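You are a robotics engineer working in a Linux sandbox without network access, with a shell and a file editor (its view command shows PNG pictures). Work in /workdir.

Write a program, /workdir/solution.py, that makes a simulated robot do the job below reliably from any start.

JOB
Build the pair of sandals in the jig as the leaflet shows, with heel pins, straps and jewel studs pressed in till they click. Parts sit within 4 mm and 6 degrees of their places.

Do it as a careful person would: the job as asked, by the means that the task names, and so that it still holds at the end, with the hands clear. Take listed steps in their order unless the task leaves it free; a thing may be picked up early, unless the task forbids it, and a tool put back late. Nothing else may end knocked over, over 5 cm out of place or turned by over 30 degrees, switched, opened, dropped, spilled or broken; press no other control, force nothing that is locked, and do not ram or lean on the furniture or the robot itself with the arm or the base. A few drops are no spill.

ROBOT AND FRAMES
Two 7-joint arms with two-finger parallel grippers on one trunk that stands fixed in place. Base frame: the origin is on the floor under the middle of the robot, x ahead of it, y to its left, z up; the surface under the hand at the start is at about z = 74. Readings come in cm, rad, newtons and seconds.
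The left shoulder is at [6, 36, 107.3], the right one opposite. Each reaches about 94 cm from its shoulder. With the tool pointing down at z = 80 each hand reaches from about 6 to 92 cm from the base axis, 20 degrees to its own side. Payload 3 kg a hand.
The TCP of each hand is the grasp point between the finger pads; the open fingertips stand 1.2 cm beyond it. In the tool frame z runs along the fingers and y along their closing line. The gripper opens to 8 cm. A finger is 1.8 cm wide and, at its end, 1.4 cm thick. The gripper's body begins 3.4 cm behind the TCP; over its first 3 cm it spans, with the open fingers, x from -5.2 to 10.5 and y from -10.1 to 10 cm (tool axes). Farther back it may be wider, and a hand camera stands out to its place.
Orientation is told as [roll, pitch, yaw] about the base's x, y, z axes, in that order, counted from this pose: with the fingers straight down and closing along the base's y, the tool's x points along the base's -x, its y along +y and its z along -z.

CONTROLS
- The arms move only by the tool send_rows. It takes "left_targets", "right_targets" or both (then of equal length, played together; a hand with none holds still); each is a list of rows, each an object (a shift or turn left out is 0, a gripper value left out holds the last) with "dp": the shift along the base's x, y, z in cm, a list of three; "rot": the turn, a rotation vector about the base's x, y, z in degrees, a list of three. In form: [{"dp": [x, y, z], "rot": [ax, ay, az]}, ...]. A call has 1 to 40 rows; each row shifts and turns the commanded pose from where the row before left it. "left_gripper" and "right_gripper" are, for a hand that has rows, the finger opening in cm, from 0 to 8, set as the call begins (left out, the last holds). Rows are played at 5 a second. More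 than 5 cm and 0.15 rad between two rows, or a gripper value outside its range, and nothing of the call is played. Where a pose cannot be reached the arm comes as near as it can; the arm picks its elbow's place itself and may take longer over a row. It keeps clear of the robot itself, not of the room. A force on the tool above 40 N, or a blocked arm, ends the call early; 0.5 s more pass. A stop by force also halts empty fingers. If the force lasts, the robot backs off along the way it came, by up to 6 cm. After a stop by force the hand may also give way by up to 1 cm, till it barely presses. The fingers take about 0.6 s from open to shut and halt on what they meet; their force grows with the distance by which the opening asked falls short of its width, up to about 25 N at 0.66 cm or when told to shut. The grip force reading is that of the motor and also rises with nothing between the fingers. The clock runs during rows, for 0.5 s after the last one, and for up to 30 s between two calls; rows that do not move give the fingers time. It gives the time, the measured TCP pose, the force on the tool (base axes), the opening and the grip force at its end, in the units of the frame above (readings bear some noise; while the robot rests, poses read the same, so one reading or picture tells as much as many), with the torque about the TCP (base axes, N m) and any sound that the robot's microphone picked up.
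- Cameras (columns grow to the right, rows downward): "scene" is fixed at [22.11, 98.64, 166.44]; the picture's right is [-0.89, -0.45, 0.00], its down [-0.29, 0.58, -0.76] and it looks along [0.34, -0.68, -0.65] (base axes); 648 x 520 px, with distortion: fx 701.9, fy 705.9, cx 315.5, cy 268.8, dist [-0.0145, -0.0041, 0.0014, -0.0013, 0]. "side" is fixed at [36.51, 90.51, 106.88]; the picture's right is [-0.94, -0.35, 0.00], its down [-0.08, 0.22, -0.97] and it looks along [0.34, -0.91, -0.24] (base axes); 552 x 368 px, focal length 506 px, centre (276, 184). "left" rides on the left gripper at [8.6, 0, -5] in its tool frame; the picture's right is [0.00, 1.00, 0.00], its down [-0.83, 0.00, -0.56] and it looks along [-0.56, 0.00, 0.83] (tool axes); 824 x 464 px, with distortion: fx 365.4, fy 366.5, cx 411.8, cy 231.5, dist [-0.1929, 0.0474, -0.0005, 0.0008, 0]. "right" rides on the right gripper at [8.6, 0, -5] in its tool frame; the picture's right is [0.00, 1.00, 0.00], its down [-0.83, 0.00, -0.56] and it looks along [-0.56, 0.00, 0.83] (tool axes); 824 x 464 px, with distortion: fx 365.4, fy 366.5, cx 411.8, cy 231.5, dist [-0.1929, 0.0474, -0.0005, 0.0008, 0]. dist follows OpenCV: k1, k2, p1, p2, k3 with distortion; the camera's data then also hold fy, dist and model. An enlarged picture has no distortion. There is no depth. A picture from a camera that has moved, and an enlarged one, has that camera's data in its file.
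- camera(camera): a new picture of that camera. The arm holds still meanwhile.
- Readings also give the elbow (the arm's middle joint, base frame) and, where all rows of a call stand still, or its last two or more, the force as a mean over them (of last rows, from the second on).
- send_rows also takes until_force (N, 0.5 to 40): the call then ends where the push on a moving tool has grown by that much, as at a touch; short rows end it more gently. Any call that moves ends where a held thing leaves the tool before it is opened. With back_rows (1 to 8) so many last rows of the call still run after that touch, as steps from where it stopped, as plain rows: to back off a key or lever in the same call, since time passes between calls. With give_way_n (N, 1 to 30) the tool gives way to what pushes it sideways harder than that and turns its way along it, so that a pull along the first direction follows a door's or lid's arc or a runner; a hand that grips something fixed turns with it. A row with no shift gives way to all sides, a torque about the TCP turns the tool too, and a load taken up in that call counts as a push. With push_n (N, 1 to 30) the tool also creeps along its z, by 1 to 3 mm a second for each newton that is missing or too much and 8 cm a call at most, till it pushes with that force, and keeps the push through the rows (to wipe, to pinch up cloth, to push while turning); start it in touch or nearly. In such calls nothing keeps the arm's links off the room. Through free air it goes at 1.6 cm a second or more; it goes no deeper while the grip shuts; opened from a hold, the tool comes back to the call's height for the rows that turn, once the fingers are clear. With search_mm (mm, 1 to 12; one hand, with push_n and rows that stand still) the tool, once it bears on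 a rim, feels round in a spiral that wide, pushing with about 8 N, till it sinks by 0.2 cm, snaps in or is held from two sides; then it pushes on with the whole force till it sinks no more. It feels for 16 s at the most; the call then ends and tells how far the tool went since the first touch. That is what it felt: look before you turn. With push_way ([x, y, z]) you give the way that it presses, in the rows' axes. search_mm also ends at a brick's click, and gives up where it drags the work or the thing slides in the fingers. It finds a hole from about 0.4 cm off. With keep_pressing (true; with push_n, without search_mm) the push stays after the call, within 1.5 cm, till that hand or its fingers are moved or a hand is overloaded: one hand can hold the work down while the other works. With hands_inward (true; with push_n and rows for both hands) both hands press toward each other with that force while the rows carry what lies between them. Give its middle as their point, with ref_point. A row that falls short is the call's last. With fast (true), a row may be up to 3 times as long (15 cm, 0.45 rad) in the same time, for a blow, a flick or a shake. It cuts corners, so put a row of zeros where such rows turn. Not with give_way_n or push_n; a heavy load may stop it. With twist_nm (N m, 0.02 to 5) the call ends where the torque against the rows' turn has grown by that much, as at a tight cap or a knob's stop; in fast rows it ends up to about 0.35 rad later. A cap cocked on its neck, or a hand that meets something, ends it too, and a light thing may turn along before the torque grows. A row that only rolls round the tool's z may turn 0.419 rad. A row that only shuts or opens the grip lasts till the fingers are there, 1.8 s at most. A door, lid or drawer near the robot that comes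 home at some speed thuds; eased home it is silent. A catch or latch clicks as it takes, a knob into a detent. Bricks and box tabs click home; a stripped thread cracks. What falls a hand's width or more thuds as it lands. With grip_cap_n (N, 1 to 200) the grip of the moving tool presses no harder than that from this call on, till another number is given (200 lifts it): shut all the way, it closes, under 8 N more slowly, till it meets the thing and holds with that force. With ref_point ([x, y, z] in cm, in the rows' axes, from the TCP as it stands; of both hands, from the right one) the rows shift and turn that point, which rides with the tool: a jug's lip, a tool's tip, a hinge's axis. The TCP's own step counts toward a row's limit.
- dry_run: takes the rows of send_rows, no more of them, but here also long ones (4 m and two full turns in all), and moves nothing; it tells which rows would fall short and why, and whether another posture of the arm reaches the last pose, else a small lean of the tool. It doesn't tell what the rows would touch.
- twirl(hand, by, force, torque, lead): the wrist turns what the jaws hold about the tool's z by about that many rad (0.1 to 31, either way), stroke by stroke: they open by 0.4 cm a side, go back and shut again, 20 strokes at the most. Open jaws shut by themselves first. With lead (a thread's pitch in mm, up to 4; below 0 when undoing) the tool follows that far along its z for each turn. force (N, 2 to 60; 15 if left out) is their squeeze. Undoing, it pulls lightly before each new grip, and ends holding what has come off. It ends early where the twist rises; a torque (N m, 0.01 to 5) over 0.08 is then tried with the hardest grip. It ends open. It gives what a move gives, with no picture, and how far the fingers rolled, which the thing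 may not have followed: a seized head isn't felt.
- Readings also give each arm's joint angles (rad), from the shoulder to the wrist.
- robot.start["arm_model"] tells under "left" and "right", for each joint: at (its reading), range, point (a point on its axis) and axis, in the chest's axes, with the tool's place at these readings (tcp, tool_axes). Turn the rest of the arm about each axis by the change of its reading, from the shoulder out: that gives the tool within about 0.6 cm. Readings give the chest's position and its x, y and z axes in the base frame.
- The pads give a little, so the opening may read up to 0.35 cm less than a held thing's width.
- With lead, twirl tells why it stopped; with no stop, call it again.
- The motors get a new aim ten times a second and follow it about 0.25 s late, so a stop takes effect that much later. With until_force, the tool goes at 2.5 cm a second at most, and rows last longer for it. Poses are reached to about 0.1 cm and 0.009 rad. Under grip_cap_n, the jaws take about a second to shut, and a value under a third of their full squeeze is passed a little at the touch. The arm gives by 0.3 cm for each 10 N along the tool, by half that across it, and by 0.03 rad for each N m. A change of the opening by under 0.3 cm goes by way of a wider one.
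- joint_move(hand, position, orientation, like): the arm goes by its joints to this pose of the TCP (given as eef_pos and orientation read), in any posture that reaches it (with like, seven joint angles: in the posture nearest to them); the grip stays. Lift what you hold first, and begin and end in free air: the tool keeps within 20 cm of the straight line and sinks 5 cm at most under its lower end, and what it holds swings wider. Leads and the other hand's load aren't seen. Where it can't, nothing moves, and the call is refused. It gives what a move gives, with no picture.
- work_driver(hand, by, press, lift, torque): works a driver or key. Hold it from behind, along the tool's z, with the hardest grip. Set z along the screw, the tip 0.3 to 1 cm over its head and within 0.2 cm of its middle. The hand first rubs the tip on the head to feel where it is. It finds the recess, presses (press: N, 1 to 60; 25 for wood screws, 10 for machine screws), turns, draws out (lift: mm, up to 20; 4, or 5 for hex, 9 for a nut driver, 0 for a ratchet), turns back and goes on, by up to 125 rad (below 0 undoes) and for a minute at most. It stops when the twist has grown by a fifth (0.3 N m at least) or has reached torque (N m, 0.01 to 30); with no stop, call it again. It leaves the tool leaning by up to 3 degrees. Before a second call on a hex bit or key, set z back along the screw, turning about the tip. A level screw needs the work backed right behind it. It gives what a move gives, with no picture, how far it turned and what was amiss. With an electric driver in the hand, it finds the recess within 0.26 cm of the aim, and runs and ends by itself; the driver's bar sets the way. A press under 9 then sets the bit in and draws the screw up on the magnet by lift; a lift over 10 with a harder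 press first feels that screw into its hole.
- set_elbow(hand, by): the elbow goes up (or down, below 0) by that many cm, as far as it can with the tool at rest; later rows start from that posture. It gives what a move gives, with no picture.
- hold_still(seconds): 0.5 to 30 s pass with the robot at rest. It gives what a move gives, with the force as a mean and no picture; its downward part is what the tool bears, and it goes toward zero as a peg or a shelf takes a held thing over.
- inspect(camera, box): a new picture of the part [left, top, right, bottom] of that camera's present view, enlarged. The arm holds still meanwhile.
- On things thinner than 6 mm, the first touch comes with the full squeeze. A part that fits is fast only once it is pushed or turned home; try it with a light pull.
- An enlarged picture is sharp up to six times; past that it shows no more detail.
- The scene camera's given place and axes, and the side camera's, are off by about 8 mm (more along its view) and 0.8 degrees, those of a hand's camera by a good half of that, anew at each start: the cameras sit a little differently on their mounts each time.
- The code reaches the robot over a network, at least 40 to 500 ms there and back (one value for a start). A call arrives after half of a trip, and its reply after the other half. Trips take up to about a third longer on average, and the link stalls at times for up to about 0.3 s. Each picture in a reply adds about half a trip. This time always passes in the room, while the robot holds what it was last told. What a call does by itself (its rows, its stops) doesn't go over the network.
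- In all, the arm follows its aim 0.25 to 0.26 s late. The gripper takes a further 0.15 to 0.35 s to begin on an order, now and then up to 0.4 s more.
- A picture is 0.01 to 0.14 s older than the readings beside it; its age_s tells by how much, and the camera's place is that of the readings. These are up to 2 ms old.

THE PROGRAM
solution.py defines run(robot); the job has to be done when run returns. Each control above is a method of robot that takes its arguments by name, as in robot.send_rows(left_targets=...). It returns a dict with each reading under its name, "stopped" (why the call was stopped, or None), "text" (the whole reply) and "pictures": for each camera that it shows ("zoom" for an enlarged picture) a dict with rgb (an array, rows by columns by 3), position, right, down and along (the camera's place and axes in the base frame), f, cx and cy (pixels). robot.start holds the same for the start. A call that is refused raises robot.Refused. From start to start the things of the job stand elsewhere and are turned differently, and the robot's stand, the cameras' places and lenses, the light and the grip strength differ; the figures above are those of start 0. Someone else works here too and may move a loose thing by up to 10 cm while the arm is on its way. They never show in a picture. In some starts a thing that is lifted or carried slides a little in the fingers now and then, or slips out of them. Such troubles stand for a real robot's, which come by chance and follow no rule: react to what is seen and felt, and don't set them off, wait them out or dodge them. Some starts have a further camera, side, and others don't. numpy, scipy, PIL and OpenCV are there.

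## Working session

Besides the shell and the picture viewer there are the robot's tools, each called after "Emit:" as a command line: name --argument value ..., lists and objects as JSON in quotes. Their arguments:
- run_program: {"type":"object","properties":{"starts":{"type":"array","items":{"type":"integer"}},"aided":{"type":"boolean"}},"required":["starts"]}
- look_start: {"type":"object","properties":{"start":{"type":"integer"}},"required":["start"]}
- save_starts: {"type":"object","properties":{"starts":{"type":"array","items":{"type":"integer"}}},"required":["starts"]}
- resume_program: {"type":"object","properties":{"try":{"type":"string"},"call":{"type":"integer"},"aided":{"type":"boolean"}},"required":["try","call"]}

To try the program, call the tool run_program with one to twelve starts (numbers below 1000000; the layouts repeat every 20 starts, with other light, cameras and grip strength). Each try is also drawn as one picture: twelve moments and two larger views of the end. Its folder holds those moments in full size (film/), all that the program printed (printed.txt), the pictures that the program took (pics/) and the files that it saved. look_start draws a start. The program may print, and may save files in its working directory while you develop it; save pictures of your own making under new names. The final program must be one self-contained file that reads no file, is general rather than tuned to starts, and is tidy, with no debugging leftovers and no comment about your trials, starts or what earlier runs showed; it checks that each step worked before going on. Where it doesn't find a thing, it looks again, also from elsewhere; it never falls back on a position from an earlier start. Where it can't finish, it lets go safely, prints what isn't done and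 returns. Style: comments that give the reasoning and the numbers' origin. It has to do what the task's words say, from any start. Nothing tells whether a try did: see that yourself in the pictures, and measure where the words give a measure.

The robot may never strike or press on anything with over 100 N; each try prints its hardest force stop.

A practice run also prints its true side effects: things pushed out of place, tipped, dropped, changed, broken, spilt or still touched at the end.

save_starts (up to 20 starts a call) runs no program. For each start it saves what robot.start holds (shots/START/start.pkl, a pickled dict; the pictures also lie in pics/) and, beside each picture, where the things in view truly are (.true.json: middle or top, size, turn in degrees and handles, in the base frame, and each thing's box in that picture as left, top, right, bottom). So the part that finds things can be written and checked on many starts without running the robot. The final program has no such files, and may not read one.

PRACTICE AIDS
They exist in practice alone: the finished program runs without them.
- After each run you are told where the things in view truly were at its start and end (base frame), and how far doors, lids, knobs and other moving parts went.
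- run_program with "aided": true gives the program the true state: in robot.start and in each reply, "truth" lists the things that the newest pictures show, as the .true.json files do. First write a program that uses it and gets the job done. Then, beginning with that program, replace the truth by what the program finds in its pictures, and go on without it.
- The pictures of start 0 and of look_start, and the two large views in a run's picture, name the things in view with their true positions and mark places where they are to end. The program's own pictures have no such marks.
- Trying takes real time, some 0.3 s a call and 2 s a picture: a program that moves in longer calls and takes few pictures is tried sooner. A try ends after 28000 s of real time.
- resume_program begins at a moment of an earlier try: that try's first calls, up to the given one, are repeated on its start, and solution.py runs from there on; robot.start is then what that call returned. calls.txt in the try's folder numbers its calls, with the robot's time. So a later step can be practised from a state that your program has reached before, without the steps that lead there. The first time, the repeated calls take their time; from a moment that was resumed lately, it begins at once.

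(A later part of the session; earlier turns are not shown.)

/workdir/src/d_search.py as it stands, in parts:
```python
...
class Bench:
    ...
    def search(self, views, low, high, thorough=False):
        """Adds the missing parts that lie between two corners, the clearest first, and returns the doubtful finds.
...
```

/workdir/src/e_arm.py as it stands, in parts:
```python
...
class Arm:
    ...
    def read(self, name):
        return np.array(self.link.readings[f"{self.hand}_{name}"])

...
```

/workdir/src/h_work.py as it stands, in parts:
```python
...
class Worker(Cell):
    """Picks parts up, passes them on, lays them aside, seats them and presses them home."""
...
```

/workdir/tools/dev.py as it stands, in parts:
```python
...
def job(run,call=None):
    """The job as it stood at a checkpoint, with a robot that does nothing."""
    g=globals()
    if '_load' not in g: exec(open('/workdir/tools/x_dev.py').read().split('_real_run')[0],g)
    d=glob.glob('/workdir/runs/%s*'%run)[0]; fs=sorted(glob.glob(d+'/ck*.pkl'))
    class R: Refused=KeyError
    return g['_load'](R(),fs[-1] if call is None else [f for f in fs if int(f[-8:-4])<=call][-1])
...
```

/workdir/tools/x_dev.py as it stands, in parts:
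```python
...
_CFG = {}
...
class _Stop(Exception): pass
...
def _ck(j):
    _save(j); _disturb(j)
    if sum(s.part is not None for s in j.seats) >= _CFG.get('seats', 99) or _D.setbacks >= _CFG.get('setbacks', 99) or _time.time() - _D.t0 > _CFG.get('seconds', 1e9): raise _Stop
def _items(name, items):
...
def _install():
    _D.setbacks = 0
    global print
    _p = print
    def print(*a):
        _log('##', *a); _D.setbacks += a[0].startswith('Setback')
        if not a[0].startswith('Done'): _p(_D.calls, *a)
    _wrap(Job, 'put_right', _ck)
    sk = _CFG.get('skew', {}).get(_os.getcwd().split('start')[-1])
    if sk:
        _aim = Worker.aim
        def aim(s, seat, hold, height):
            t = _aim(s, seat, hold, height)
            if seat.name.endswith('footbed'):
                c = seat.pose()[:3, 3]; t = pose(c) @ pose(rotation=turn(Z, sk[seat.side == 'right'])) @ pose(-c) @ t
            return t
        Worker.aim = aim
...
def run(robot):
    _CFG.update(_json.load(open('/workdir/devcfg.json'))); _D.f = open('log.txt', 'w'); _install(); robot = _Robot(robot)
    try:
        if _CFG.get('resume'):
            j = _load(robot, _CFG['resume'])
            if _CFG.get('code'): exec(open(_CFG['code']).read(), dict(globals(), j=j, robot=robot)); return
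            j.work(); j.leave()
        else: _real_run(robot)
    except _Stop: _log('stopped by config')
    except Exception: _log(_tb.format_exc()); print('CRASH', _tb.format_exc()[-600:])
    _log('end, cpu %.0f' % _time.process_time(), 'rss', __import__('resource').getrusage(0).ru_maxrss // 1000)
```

```bash
cd /workdir; cat src/g_cell.py
```

```text
# ---------------------------------------------------------------- getting about and looking

# Where the left camera looks for an overview (x, y, heading, slant); the right one mirrors it. Every spot
# that a hand can reach is seen from the front and from a side, with about 13 pixels to a cm.
SURVEY = np.array([(-3, 14, 0, 15), (-3, 38, 0, 15), (15, 38, 0, 18), (12, 14, 0, 18), (24, 14, 0, 25), (33, 31, 0, 33),
                   (30, 27, -70, 30), (10, 4, -90, 30), (6, 32, -90, 24), (6, 36, 90, 24), (32, 33, 60, 30)])
AREA = np.array([(TABLE_EDGE, -48), (47, 48)])
TABLE = 74      # its height in the base frame, as the robot's data give it


class Cell:
    """The two arms at the bench: how they get about, and how they find the parts."""

    def __init__(self, robot):
        pictures = robot.start["pictures"]
        base = find_bench([View(pictures[name]) for name in ("left", "right", "scene")], TABLE)
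        self.link, self.bench = Link(robot), Bench()
        self.arms = [Arm(self.link, hand, base) for hand in HANDS]
        self.surveys, self.calibrated = 0, False
        self.mishaps = Trouble, robot.Refused, ValueError       # the last where a picture shows too little to fit
        self.lost = []      # spots near which a part has gone missing

    def other(self, arm):
        return self.arms[arm is self.arms[0]]

    def resting(self, *without):
        return self.bench.others(*without, *(arm.load.part for arm in self.arms if arm.load))

    def loose(self):
        return [part for part in self.resting() if not part.fitted]

    def ground(self, *without):
        return self.bench.bare.bearing(self.resting(*without))

    def go(self, arm, goal, opening=None):
        """Takes a hand to a pose; the other one makes room first if it is idle and in the way."""
        other, ground = self.other(arm), self.ground()
        if not other.load and other.misses(self.parking(other)) > 1:
            path = SIDE[arm.hand] * (goal[1, 3] - other.tool()[1, 3]) > 0 and arm.route(goal, ground, other.tool())
            if not path or not arm.can_follow(path):
                self.park(other)
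        path, shift = arm.any_route(goal, ground, other.tool())
        if path and not other.load and not arm.can_follow(path):
            self.park(other)
            self.turn_aside(arm, goal)
            path, shift = arm.any_route(goal, ground, other.tool())
        if not path:
            raise Trouble(f"there is no clear way for the {arm.hand} hand")
        arm.move(path, shift, opening)

    def turn_aside(self, arm, goal):
        """Where rows would wind a joint up to its end, the hand takes on a goal's turn high over the bare table.

        The robot refuses that where a leaning hand would swing too wide; then the hand is turned upright instead.
        """
        spot, now = (-8, 25 * SIDE[arm.hand], 24), arm.tool()[:3, :3]
        path, shift = arm.any_route(pose(spot, now), self.ground())
        if path and not arm.follow(path, shift):
            try:
                arm.unwind(pose(spot, goal[:3, :3]))
            except self.link.robot.Refused:
                arm.follow([pose(spot, align(now[:, 2], -Z) @ now)])
                arm.unwind(pose(spot, TOOL_DOWN))

    def parking(self, arm):
        """Out to the side, before the shoulder and 27 cm above the table."""
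        return pose(apply(inverse(arm.base), (42, 57 * SIDE[arm.hand], 101)), TOOL_DOWN)

    def park(self, arm):
        """Where rows fall short, with a joint at its end, the hand goes the rest of the way by its joints."""
        goal = self.parking(arm)
        if arm.misses(goal) > 1:
            path, shift = arm.any_route(goal, self.ground())
            if arm.follow(path or [shifted(arm.tool(), 10 * Z - 10 * X), goal], shift or 2):
                raise Trouble(f"the {arm.hand} hand met something")
        if arm.wound_up() or arm.misses(goal) > 1:
            arm.unwind(goal)

    def rise(self, arm, back=0.0):
        """Takes an empty hand back along its fingers, then up till they can open or shut freely."""
        away, ground = arm.tool() @ pose(-back * Z), self.ground()
        room = min(headroom(ground, away[None], opening, 0.3)[0] for opening in (0, 3, 6, 8))
        if back or room < 1:
            arm.move([away, shifted(away, Z * np.clip(1.5 - room, 1.5, 12))], 1.2)

    def survey(self):
        """Both hands take pictures of the whole bench at once; each survey does so from other stops."""
        views, ground = [], self.ground()
        for arm in self.arms * (self.surveys > 0):
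            self.park(arm)
        for x, y, heading, slant in SURVEY + np.array([(0, 0, 0, 0), (-4, 4, 25, 5), (3, 2, -25, -4)])[self.surveys % 3]:
            rows = {}
            for arm in self.arms:
                goal = viewpoint(np.array([x, y * SIDE[arm.hand], 0]), 28.5, heading * SIDE[arm.hand], slant)
                path = np.isfinite(arm.solve(goal[None], ground)[1][0]) and arm.route(goal, ground)
                if path:
                    rows[arm.hand] = arm.rows(divided(arm.tool(), path, 4.5, 8))
            if rows:
                self.link.play(rows, rest=2, **{hand + "_gripper": 8 for hand in rows})
                views += [arm.look() for arm in self.arms if arm.hand in rows]
        self.surveys += 1
        return views

    def calibrate(self, views):
        """Ties each arm's readings and camera to the bench; each arm has its own small errors.

        The fit finds the bench from about 1 cm off, so it is begun at several places. Where it is right it scores about 0.7.
        """
        for view in views:
            view.pose = view.told
        rough, scores = find_bench(views, TABLE), []
        for arm in self.arms:
            own = [view for view in views if view.hand == arm.hand]
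            arm.cast = np.median([view.off_colour() + view.cast for view in own], axis=0)
            for view in own:
                view.cast = arm.cast
            arm.place_camera()
            tries = [calibrate(own, arm.camera, shifted(rough, by), pose()) for by in (0, X, -X, Y, -Y)]
            base, mount, score = calibrate(own, arm.camera, *max(tries, key=lambda found: found[2])[:2])
            arm.base, arm.mount = (base, mount) if score > 0.5 else (rough, pose())
            scores.append(score)
            for view in own:
                view.pose = inverse(arm.base) @ view.pose
        if min(scores) <= 0.5:
            raise Trouble("the jig and the racks aren't where they seemed to be")
        self.bench.find_leaflet(views)
        self.calibrated = True

    def take_vantage(self, arm, points, blockers, eyes, distances, slants, axes=(1, 1, 1)):
        """Takes a camera to where it sees most of some points, and crosswise, in these axes, to how other eyes do."""
        target, other, ground = (points.min(axis=0) + points.max(axis=0)) / 2, self.other(arm), self.ground()
        points = points[::max(1, len(points) // 60)]
        spots = np.array(list(itertools.product(distances, range(-140, 141, 20), slants)))
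        tools = np.array([viewpoint(target, *spot) for spot in spots])
        joints, strain = arm.solve(tools, ground)
        free = (headroom(ground, tools, 8, 1.5) > 1.5) & (strain < 1.5) & ((hands_gap(tools, other.tool()) > 2.5) | (not other.load))
        if free.any():
            cost = 0.2 * strain + 0.06 * np.abs(joints - arm.read("joint angles")).max(axis=1) + 0.3 * spots[:, 0] / distances[0]
            tools, cost, blockers = tools[free], cost[free], np.concatenate(blockers)
            seen = np.array([arm.would_see(tool, points, blockers) for tool in tools])
            sights, fresh = unit((target - (tools @ CAMERA)[:, :3, 3]) * axes), 0.87        # the sine of 60 degrees
            for eye in eyes:
                fresh = np.minimum(fresh, np.linalg.norm(np.cross(sights, unit((target - eye) * axes)), axis=1))
            for tool in tools[np.argsort(cost - seen / max(seen.max(), 0.01) * fresh)[:12]]:
                path = arm.route(tool, ground, other.tool() if other.load else None)
                if path and (not other.load or arm.can_follow(path)):
                    return self.go(arm, tool, 8)
        raise Trouble(f"the {arm.hand} camera can't get a view")

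    def look_round(self, points, count, margin, without=(), views=()):
        """Adds enlarged pictures of some points from so many new sides."""
        middle, views = points.mean(axis=0), list(views)
        arm = min(self.arms, key=lambda a: np.linalg.norm(a.tool()[:2, 3] - middle[:2]) - 2 * SIDE[a.hand] * apply(a.base, middle)[1])
        distance = max(17, 1.7 * np.linalg.norm(points - middle, axis=1).max())
        for _ in range(count):
            self.take_vantage(arm, points + 0.1 * Z, self.bench.blockers(self.resting(*without), middle),
                              [view.pose[:3, 3] for view in views], (distance, distance + 8), (15, 30, 45))
            views.append(arm.look(points, margin))
        return views

    def examine(self, part):
        """Reads a part anew from close by. If it isn't there, it counts as missing."""
        views = self.look_round(part.points(), 2, 2.5, [part])
        reading = self.bench.read_again(part, views, thorough=True)
        if reading.score < CLEAR:
            views = self.look_round(part.points(), 1, 3.5, [part], views)
            reading = self.bench.read_again(part, views, thorough=True)
        part.examined = True
        if reading.score > SEEN:
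            part.adopt(reading)
        elif not part.fitted:
            self.bench.parts.remove(part)
            self.bench.phantoms.append(part)
            if not self.search_close(views, part.centre()):
                self.lost.append(part.centre())

    def examine_unclear(self):
        for part in self.resting():
            if part.score < CLEAR and not part.examined:
                self.examine(part)

    def search_close(self, views, spot):
        """Searches close pictures for the missing parts, and tells whether they showed any."""
        count = len(self.bench.parts)
        reach = 5 + max(SHAPES[name].radius for name in self.bench.missing())
        self.bench.search(views, spot[:2] - reach, spot[:2] + reach, thorough=True)
        return len(self.bench.parts) > count

    def take_stock(self, views, low, high):
        """Strikes out the loose parts that these pictures don't bear out, then finds the missing ones.

        Whatever is unclear gets a look from close by.
        """
        for part in self.loose():
            if (low < part.centre()[:2]).all() and (part.centre()[:2] < high).all():
                reading = self.bench.judge(part.name, part.at, views, self.resting(part), self.ground(part))
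                if len(reading.views) > 1 and (reading.score < 0.4 or apart(part.shape, part.at, reading.at) > 0.8):
                    self.bench.parts.remove(part)
        doubts, visited = self.bench.search(views, low, high), []
        self.examine_unclear()
        for doubt in doubts:
            fresh = all(np.linalg.norm(doubt.centre() - spot) > 4 for spot in visited)
            if doubt.name in self.bench.missing() and fresh and len(visited) < 4 and doubt.score > 0.15:
                visited.append(doubt.centre())
                self.search_close(self.look_round(doubt.points(), 3, 3.5), doubt.centre())

    def find_lost(self):
        """Someone may have moved a part by up to 10 cm, and one that falls mostly rolls no farther."""
        while self.lost:
            spot, count = self.lost.pop(), len(self.bench.missing())
            if count:
                around = np.r_[ring(circle(*spot[:2], 12, 12), 0), ring(circle(*spot[:2], 6, 6), 0)]
                around[:, 2] = np.minimum(self.bench.bare.at(around, 0), 6) + 0.5
                reach = 13 + max(SHAPES[name].radius for name in self.bench.missing())
                self.take_stock(self.look_round(around, 4, 3), spot[:2] - reach, spot[:2] + reach)
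                if len(self.bench.missing()) >= count and not self.lost:
                    self.take_stock(self.survey(), *AREA)
```

```bash
cd /workdir; python - <<'E'
import glob,re,collections
c=collections.Counter()
for f in sorted(glob.glob('runs/0[23]*/log.txt')):
    cur=None;steps=[]
    for l in open(f):
        if ' PLAN ' in l: cur=l.split('PLAN ')[1].split(' [')[0]
        if 'push_n' in l and 'rows' in l: steps.append(int(re.search(r"push_n': (\d+)",l).group(1)))
        if 'pressed' in l:
            c[cur,len(steps),l.split()[-1]]+=1
            if cur and 'strap' in cur and len(steps)>2: print(f,cur,steps,l.strip())
            steps=[]
for k in sorted(c,key=str): print(k,c[k])
E
```

```text
runs/032_start142/log.txt tall strap [8, 15, 15, 22, 22, 28] 787 1510 2156    pressed 0
runs/032_start142/log.txt tall strap [8, 15, 15, 22, 22, 28] 812 1566 2243    pressed 0
runs/032_start142/log.txt tall strap [8, 15, 15, 22, 22, 28] 838 1621 2343    pressed 0
runs/032_start142/log.txt tall strap [8, 15, 15, 22, 22, 28] 866 1681 2408    pressed 0
runs/032_start142/log.txt tall strap [8, 15, 15, 22, 22, 28] 895 1741 2470    pressed 0
runs/032_start142/log.txt tall strap [8, 15, 15, 22, 22, 28] 948 1838 2562    pressed 0
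runs/032_start142/log.txt tall strap [8, 15, 15, 22, 22, 28] 973 1889 2619    pressed 0
runs/032_start142/log.txt tall strap [8, 15, 15, 22, 22, 28] 1000 1932 2671    pressed 0
runs/032_start142/log.txt tall strap [8, 15, 15, 22, 22, 28] 1026 1982 2730    pressed 0
('heel tip', 1, '0') 3
('heel', 1, '0') 1
('left footbed', 1, '0') 7
('left sole', 1, '0') 3
('low strap', 1, '1') 26
('pin', 1, '1') 1
('pin', 3, '1') 44
('pin', 4, '1') 22
('pin', 5, '1') 2
('pin', 6, '1') 2
('right footbed', 1, '0') 10
('right sole', 1, '0') 1
('shank', 1, '0') 4
('stud', 1, '1') 6
('tall strap', 1, '1') 22
('tall strap', 2, '1') 1
('tall strap', 6, '0') 9
```

```bash
cd /workdir; python - <<'E'
s=open('tools/x_dev.py').read()
s=s.replace("""    sk = _CFG.get('skew'""","""    if _os.getcwd().split('start')[-1] in _CFG.get('soft', []):
        _press = Worker.press
        Worker.press = lambda s, arm, seat, part, forces: _press(s, arm, seat, part, (1, 1) + forces[2:] if seat.name.endswith('strap') else forces)
    sk = _CFG.get('skew'""",1)
open('tools/x_dev.py','w').write(s)
import json
json.dump({"setbacks":12,"verbose":1,"fits":1,"seconds":3000,
 "disturb":{"212":[12,"left",0,0,2.7],"215":[18,"right",0,0,3],"216":[14,"left",0,0.8,0]},
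 "soft":["212","215","216","239"]},open('devcfg.json','w'))
E
cat src/a_base.py src/b_models.py
```

```text
import collections
import copy
import functools
import itertools

import cv2
import numpy as np
from scipy import ndimage
from scipy.spatial import ConvexHull, cKDTree
from scipy.spatial.transform import Rotation

X, Y, Z = np.eye(3)
HANDS = ("left", "right")
SIDE = {"left": 1, "right": -1}
ROUND = 360     # the symmetry of a turned part


# ---------------------------------------------------------------- poses (4 x 4, cm)

def turn(axis, degrees):
    """Rotation matrix about an axis."""
    return Rotation.from_rotvec(unit(axis) * np.radians(degrees)).as_matrix()


def pose(position=(0, 0, 0), rotation=np.eye(3)):
    result = np.eye(4)
    result[:3, :3], result[:3, 3] = rotation, position
    return result


def many_poses(positions=(0, 0, 0), rotations=np.eye(3)):
    result = np.tile(np.eye(4), np.broadcast_shapes(np.shape(positions)[:-1], np.shape(rotations)[:-2]) + (1, 1))
    result[..., :3, :3], result[..., :3, 3] = rotations, positions
    return result


def many_turns(axes, *degrees):
    """Rotation matrices, each made of turns about these axes of the turning frame."""
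    return Rotation.from_euler(axes, np.column_stack(degrees), degrees=True).as_matrix()


def inverse(a):
    return pose(-a[:3, :3].T @ a[:3, 3], a[:3, :3].T)


def apply(a, points):
    return np.asarray(points) @ a[:3, :3].T + a[:3, 3]


def shifted(a, by):
    return pose(a[:3, 3] + by, a[:3, :3])


def twisted(a, twist, about):
    """The pose shifted by twist[:3] and turned by the rotation vector twist[3:] about a point."""
    rotation = Rotation.from_rotvec(twist[3:]).as_matrix()
    return pose(about + twist[:3] - rotation @ about, rotation) @ a


def unit(v):
    v = np.asarray(v, float)
    return v / np.maximum(np.linalg.norm(v, axis=-1, keepdims=True), 1e-12)


def dots(a, b):
    return np.einsum("...i,...i", a, b)


def turn_between(a, b):
    """Rotation vector (rad, outer axes) that takes pose a's axes to pose b's."""
    return Rotation.from_matrix(b[:3, :3] @ a[:3, :3].T).as_rotvec()


def angle(a, b):
    """Degrees between two directions."""
    return np.degrees(np.arccos(np.clip(dots(unit(a), unit(b)), -1, 1)))


def align(a, b):
    """The smallest rotation that takes direction a to direction b."""
    axis = np.cross(a, b)
    if np.linalg.norm(axis) < 1e-9:
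        axis = np.cross(a, X if abs(unit(a)[0]) < 0.9 else Y)
    return turn(axis, angle(a, b))


def blend(a, b, share):
    """The pose that lies this share of the straight way from a to b."""
    rotation = Rotation.from_rotvec(turn_between(a, b) * share).as_matrix()
    return pose(a[:3, 3] + (b[:3, 3] - a[:3, 3]) * share, rotation @ a[:3, :3])


# ---------------------------------------------------------------- shapes
# A solid is a stack of rings, an array (rings, corners, 3), closed at both ends.

def ring(outline, z):
    return np.c_[outline, np.full(len(outline), z)]


def circle(x, y, radius, corners=14):
    a = np.arange(corners) * 2 * np.pi / corners
    return np.c_[x + radius * np.cos(a), y + radius * np.sin(a)]


def rectangle(x0, x1, y0, y1):
    return np.array([[x0, y0], [x1, y0], [x1, y1], [x0, y1]], float)


def box(x0, x1, y0, y1, z0, z1):
    return np.array([ring(rectangle(x0, x1, y0, y1), z) for z in (z0, z1)])


def lathe(x, y, profile, corners=14):
    """A round solid from (radius, z) pairs."""
    return np.array([ring(circle(x, y, r, corners), z) for r, z in profile])


def slab(stations, thickness):
    """A bent plate from rows of x, right edge's y, left edge's y and the underside's z."""
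    return np.array([[[x, y0, z], [x, y1, z], [x, y1, z + thickness], [x, y0, z + thickness]]
                     for x, y0, y1, z in stations])


def mirrored(solids):
    return [s * [1, -1, 1] for s in solids]


def triangles_of(solid):
    """Corner numbers of a solid's triangles, wound so that their normals point outward."""
    count, k = solid.shape[:2]
    faces = [(0, j + 1, j) for j in range(1, k - 1)]
    faces += [tuple((count - 1) * k + np.array([0, j, j + 1])) for j in range(1, k - 1)]
    for i, j in itertools.product(range(count - 1), range(k)):
        a, b = i * k + j, i * k + (j + 1) % k
        faces += [(a, b, b + k), (a, b + k, a + k)]
    faces = np.array(faces)
    volume = np.linalg.det(solid.reshape(-1, 3)[faces]).sum()
    return faces if volume > 0 else faces[:, ::-1]


def mesh(solids):
    return np.concatenate([s.reshape(-1, 3)[triangles_of(s)] for s in solids])


def scatter(triangles, spacing):
    """Points spread over triangles by a low-discrepancy sequence, and the triangle that each lies on."""
    a, b, c = triangles.transpose(1, 0, 2)
    areas = np.cumsum(np.linalg.norm(np.cross(b - a, c - a), axis=1) / 2)
    which = np.searchsorted(areas, np.arange(spacing ** 2 / 2, areas[-1], spacing ** 2))
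    uv = np.outer(np.arange(len(which)), [0.754878, 0.569840]) % 1
    uv = np.where(uv.sum(axis=1, keepdims=True) > 1, 1 - uv, uv)
    return a[which] + (b - a)[which] * uv[:, :1] + (c - a)[which] * uv[:, 1:], which


class Shape:
    """A rigid thing: triangles, sample points along its edges, and sample points on its skin.

    marks are closed lines drawn on a face (rims of holes and slots), each with that face's normal.
    colours names one colour for each solid. symmetry counts the turns about z that look alike.
    """

    def __init__(self, solids, marks=(), colours=(), step=0.2, symmetry=1, polished=False):
        self.solids, self.colours, self.symmetry, self.polished = solids, colours, symmetry, polished
        self.paint = tuple(sorted(set(colours)))
        corners, faces, owner = [], [], []
        for number, solid in enumerate(solids):
            own = triangles_of(solid)
            faces += list(own + len(corners))
            owner += [number] * len(own)
            corners += list(solid.reshape(-1, 3))
        self.triangles = np.array(corners)[np.array(faces)]
        a, b, c = self.triangles.transpose(1, 0, 2)
        normals = unit(np.cross(b - a, c - a))
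        self.centre = (np.min(corners, axis=0) + np.max(corners, axis=0)) / 2
        self.radius = np.linalg.norm(corners - self.centre, axis=1).max()
        self.hull = np.array(corners)[ConvexHull(corners).vertices]

        sides = {}
        for face, normal in zip(faces, normals):
            for i in range(3):
                sides.setdefault(tuple(sorted((face[i], face[i - 1]))), []).append(normal)
        edges = [(*ends, *n) for ends, n in sides.items() if n[0] @ n[1] < 0.9995]
        for line, normal in marks:
            first, k = len(corners), len(line)
            edges += [(first + i, first + (i + 1) % k, normal, normal) for i in range(k)]
            corners += list(line)
        self.corners = np.array(corners)
        ends = np.array([e[:2] for e in edges])
        lengths = np.linalg.norm(np.diff(self.corners[ends], axis=1)[:, 0], axis=1)
        counts = np.maximum(1, np.round(lengths / step)).astype(int)
        which = np.repeat(np.arange(len(edges)), counts)
        self.ends, self.share = ends[which], np.concatenate([(np.arange(n) + 0.5) / n for n in counts])
        start, run = self.corners[self.ends[:, 0]], np.diff(self.corners[self.ends], axis=1)[:, 0]
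        self.edge = start + run * self.share[:, None]
        self.tangent = unit(run)
        self.length = (lengths / counts)[which]
        self.normal1, self.normal2 = (np.array([e[i] for e in edges], float)[which] for i in (2, 3))
        agree = dots(self.normal1, self.normal2)
        self.mark = agree > 0.9999
        self.sharp = (agree < 0.55) | self.mark             # a crease of over 57 degrees, or a mark

        self.skin, which = scatter(self.triangles, 1.5 * step)
        self.skin_normal, self.skin_solid = normals[which], np.array(owner)[which]
        self.middle = self.skin.mean(axis=0)
        self.points = np.vstack([self.skin, self.edge[self.sharp][::2], self.hull])

    def cloud(self):
        """Points close enough together to leave no gap in a map of 0.1 cm cells."""
        return np.vstack([scatter(self.triangles, 0.1)[0], self.edge, self.hull])


# ---------------------------------------------------------------- colours
# Mean and spread of log(red / green), log(green / blue) and log brightness, sampled from pictures
# of the kit after scaling each picture so that the wood has the mean given here.

COLOURS = {
    "green": ((-0.26, 0.19, 4.6), (0.04, 0.03, 0.3)),
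    "jig": ((-0.115, 0.13, 4.75), (0.03, 0.025, 0.25)),
    "wood": ((0.21, 0.42, 4.7), (0.04, 0.055, 0.35)),
    "black": ((0.06, 0.07, 3.8), (0.05, 0.045, 0.27)),
    "beige": ((0.16, 0.23, 5.05), (0.028, 0.035, 0.2)),
    "grey": ((0.055, 0.11, 4.78), (0.05, 0.055, 0.33)),
    "brown": ((0.37, 0.31, 4.15), (0.06, 0.05, 0.3)),
    "blue": ((-0.48, -0.42, 4.45), (0.18, 0.18, 0.35)),
    "gold": ((0.05, 0.65, 4.15), (0.15, 0.16, 0.4)),
}


# ---------------------------------------------------------------- the kit
# All sizes were measured in enlarged pictures of the kit, to about 0.02 cm. Each part's frame has x
# toward the toe and z up, and its origin on the face that it sits on: on the pin's axis for the
# heel stack, between the tabs for a strap.

def pegs(z, height):
    return [lathe(x, 0, [(0.3, z), (0.3, z + height - 0.37), (0.09, z + height)], 10) for x in (-1.2, 1.2)]


def holes(z, radius=0.34):
    """The rims of the pin's hole and the pegs' holes, on the underside and at this height."""
    return [(ring(circle(x, 0, r), height), normal) for x, r in ((0, 0.29), (-1.2, radius), (1.2, radius))
            for height, normal in ((z, Z), (0, -Z))]


def heel_outline(length, width):
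    half = np.array([[-2.3, 0.29], [-2.16, 0.87], [-1.64, 1.42], [-0.88, 1.73], [0, 1.8], [0.88, 1.73], [1.7, 1.36]])
    return np.r_[half * [1, -1], half[::-1]] * [length, width]


# The left sole: x, inner edge, outer edge, underside. The footbed is 0.05 cm narrower on each side.
SOLE = np.array([
    [-2.8, -0.58, 0.58, 0], [-2.5, -1.3, 1.3, 0], [-1.8, -2.09, 2.09, 0], [-0.6, -2.7, 2.7, 0],
    [1.0, -2.77, 2.77, 0], [2.4, -2.79, 2.8, 0], [3.6, -2.6, 2.85, -0.28], [6.2, -1.92, 3.09, -1.93],
    [9.0, -2.84, 3.56, -3.68], [10.5, -3.5, 3.76, -4], [12.0, -3.9, 3.9, -4], [13.85, -3.89, 3.89, -4],
    [15.95, -3.59, 3.59, -4], [17.75, -3.3, 2.45, -4], [19.0, -3.06, 1.0, -4], [19.65, -2.76, -0.15, -4],
    [19.8, -2.36, -0.85, -4]])
SLOTS = {"tall strap": (11.9, 3.15), "low strap": (15.9, 2.8)}
# Half of each strap's outer face as (y, z), from the foot of a leg to the crown.
ARCH = {"tall strap": np.array([[3.28, 0], [3.47, 1.5], [3.06, 2.9], [2.2, 4.06], [1.04, 4.6]]),
        "low strap": np.array([[2.93, 0], [3.08, 0.92], [2.73, 1.84], [1.93, 2.58], [0.93, 2.88]])}
BAND = {"tall strap": 2.4, "low strap": 1.8}


def arch_height(x):
    return np.interp(x, SOLE[:, 0], SOLE[:, 3])


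def plate(side, thickness, inset, marks, colour):
    stations = SOLE + [0, inset, -inset, 0]
    if side < 0:
        stations = stations[:, [0, 2, 1, 3]] * [1, -1, -1, 1]
    slots = [(ring(rectangle(x - 0.75, x + 0.75, s * y - 0.19, s * y + 0.19), thickness - 4), Z)
             for x, y in SLOTS.values() for s in (1, -1)]
    return Shape([slab(stations, thickness)], marks + slots, [colour], step=0.3)


def sole(side):
    x = np.array([-2.15, 2.4, 3.6, 6.2, 8.55])
    groove = np.c_[x, np.full(5, -0.9), arch_height(x) + 0.6]
    return plate(side, 0.6, 0, [(np.r_[groove, groove[::-1] * [1, -1, 1]], Z)] + holes(0.4), "black")


def strap(name):
    outer = np.r_[ARCH[name], ARCH[name][::-1] * [-1, 1]]
    n = unit(np.diff(outer, axis=0))[:, ::-1] * [-1, 1]
    inner = outer + 0.25 * np.r_[n[:1], (n[1:] + n[:-1]) / (1 + dots(n[1:], n[:-1]))[:, None], n[-1:]]
    w, y = BAND[name] / 2, SLOTS[name][1]
    band = np.array([[[-w, *a], [w, *a], [w, *b], [-w, *b]] for a, b in zip(outer, inner)])
    tab = np.array([ring(rectangle(-a, a, y - b, y + b), z)
                    for a, b, z in ((0.55, 0.04, -0.92), (0.69, 0.125, -0.62), (0.69, 0.125, 0))])
    marks = [(ring(circle(0, 0, 0.27), 4.6), Z)] if name == "tall strap" else []
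    return Shape([band, tab] + mirrored([tab]), marks, ["grey", "black", "black"], symmetry=2)


SHAPES = {
    "heel tip": Shape([np.array([ring(heel_outline(1, 1), z) for z in (0, 0.6)])] + pegs(0.6, 1.2),
                      holes(0.6)[:2], ["black"] * 3, step=0.15),
    "heel": Shape([np.array([ring(heel_outline(1, 1), 0), ring(heel_outline(1.055, 1.09), 1.7),
                             ring(heel_outline(1.18, 1.42), 3.4)])] + pegs(3.4, 1.03),
                  [hole for i, hole in enumerate(holes(3.4)) if i not in (2, 4)], ["grey", "black", "black"]),
    "left sole": sole(1),
    "right sole": sole(-1),
    "shank": Shape([slab([(x, -0.75, 0.75, arch_height(x)) for x in (-1.95, 2.4, 3.6, 6.2, 8.35)], 0.16)],
                   holes(0.16, 0.35), ["grey"], polished=True),
    "left footbed": plate(1, 0.5, 0.05, holes(0.5), "beige"),
    "right footbed": plate(-1, 0.5, 0.05, holes(0.5), "beige"),
    "pin": Shape([lathe(0, 0, [(1.7, 0), (1.66, 0.32), (1.46, 0.42)], 20),
                  lathe(0, 0, [(0.04, -4.73), (0.25, -4.3), (0.25, 0)], 10)],
                 colours=["brown", "grey"], step=0.15, symmetry=ROUND),
    "tall strap": strap("tall strap"),
    "low strap": strap("low strap"),
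    "stud": Shape([lathe(0, 0, [(0.99, 0), (1.0, 0.52), (0.88, 0.64)], 20),
                   lathe(0, 0, [(0.8, 0.64), (0.47, 1.03)], 10),
                   lathe(0, 0, [(0.15, -0.58), (0.22, -0.4), (0.22, 0)], 8)],
                  colours=["gold", "blue", "gold"], step=0.12, symmetry=ROUND),
}
KIT = [name for name in SHAPES for _ in range(1 if name.split()[0] in HANDS else 2)]


# ---------------------------------------------------------------- the bench
# The jig and the two racks that are fixed beside it. The origin is on the table, midway between the
# two heel nests; x runs toward the toes.

JIG_TOP = 0.8
NEST = 5.0      # y of the left nest
TABLE_EDGE = -20        # x of the table's front edge


def bench_solids():
    top = JIG_TOP
    rails = [box(-2.72, -2.39, NEST - 0.98, NEST + 0.98, top, top + 0.3),
             box(1.79, 2.12, NEST - 1.18, NEST + 1.18, top, top + 0.3)]
    rails += [box(-0.75, 0.75, y - 0.16, y + 0.16, top, top + 0.3) for y in (NEST - 2.06, NEST + 2.06)]
    stops = [lathe(x, y, [(0.3, top), (0.3, top + 0.62), (0.12, top + 0.88)], 8)
             for x, y in ((13, 9.3), (13, 0.7), (20.2, 3.5))]
    bolts = [lathe(x, 9.2, [(0.45, top), (0.45, top + 0.18)], 6) for x in (-2.6, 20)]
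    boards = [box(-2.8, 19.97, 11.5, 37.8, 0, 0.4), box(20.03, 22.4, 11.5, 34.5, 0, 0.4),
              box(22.44, 31.68, 1.2, 34.5, 0, 0.4)]
    rests = [box(-2.4, 1.8, 12.5, 37.5, 0.4, 5), box(13.2, 17.2, 12.5, 31.5, 0.4, 1), box(7.2, 8.2, 34.6, 37, 0.4, 2.4)]
    holders = [box(20.4, 22, 32.8, 34.4, 0.4, 2), box(23.1, 25.7, 22.8, 30.8, 0.4, 1.6),
               box(28.5, 31.1, 22.8, 30.8, 0.4, 1.6), box(26.2, 28.2, 17.4, 19.4, 0.4, 5.4)]
    return [solids + mirrored(solids) for solids in (rails + stops + bolts, boards, rests, holders)]


STEEL, BOARDS, RESTS, HOLDERS = bench_solids()
JIG, WOOD = [box(-3.55, 20.95, -10.16, 10.16, 0, JIG_TOP)], BOARDS + RESTS + HOLDERS
BENCH = Shape(JIG + STEEL + WOOD, colours=["wood"], step=0.4)
# The jig's lettering and the holders' tops with their holes: edges there aren't a part's.
MARKINGS = [ring(rectangle(12, 14, side * 2.2, side * 7.8), JIG_TOP) for side in (1, -1)] + [solid[1] for solid in HOLDERS]


def leaflet(y0, y1, spare=1.0):
    """The room taken by a leaflet that leans back on its stand, 29 cm high, with so many cm to spare at its foot."""
    return np.array([ring(rectangle(x, 52, y0, y1), z) for x, z in ((32.5 - spare, 0), (47.3, 29))])


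LEAFLET = Shape([np.array([ring(rectangle(x, x + 0.1, -21, 21), z) for x, z in ((32.5, 0), (47.5, 29))]),
                 box(32.5, 52, -21, 21, 0, 0.1)], colours=["grey"] * 2, step=0.5)


CLOG = np.array([(21.2, 47.2), (22.3, 48.6), (23, 50.6), (23.6, 55.5), (23, 72), (15.4, 72), (14.8, 55.5), (15.4, 50.6),
                 (16.1, 48.6), (17.3, 47.2)])
# What stands round the racks and has to be left alone: the wall, the leaflets, the holders and the wooden sole
# of another kit on the left, and a heap of cloth on the right.
CLUTTER = [box(51.5, 56, -110, 90, 0, 60), leaflet(49, 90), leaflet(-110, -69),
           box(1.9, 8.6, 43, 46.1, 0, 2.85), box(1.1, 9.3, 43.5, 45.6, 0, 4.4),
           box(1.9, 8.6, 49.3, 52.7, 0, 3.7), box(1, 9.5, 49.8, 52.3, 0, 6.1),
           np.array([ring(CLOG, 0), ring(CLOG, 2)]), box(25.5, 29.5, 59.5, 68.5, 0, 3),
           box(11, 22, -51, -46.3, 0, 4.5), box(8, 34, -85, -51, 0, 12)]


# ---------------------------------------------------------------- the hand (tool frame)

TOOL_DOWN = np.diag([-1.0, 1, -1])
CAMERA = pose((8.6, 0, -5), np.c_[Y, unit([-0.8265, 0, -0.5629]), unit([-0.5629, 0, 0.8265])])
FINGERTIP = 1.25


def finger_solids(opening):
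    """Each finger as its pad, the plate behind the pad, and the slanting shaft."""
    profile = ((0.88, -0.5), (0.88, 0.98), (0.55, FINGERTIP))
    pad, backing = (np.array([ring(rectangle(-w, w, a, b), z) for w, z in profile]) for a, b in ((0, 0.9), (0.9, 1.4)))
    shaft = np.array([ring(rectangle(-w, w, a, b), z) for w, a, b, z in (
        (1.1, 1.1, 2.6, -3.4), (1.1, 1.71, 2.55, -2.4), (0.88, 0.82, 1.51, -0.5))])
    one = [s + [0, opening / 2, 0] for s in (pad, backing, shaft)]
    return one + mirrored(one)
```

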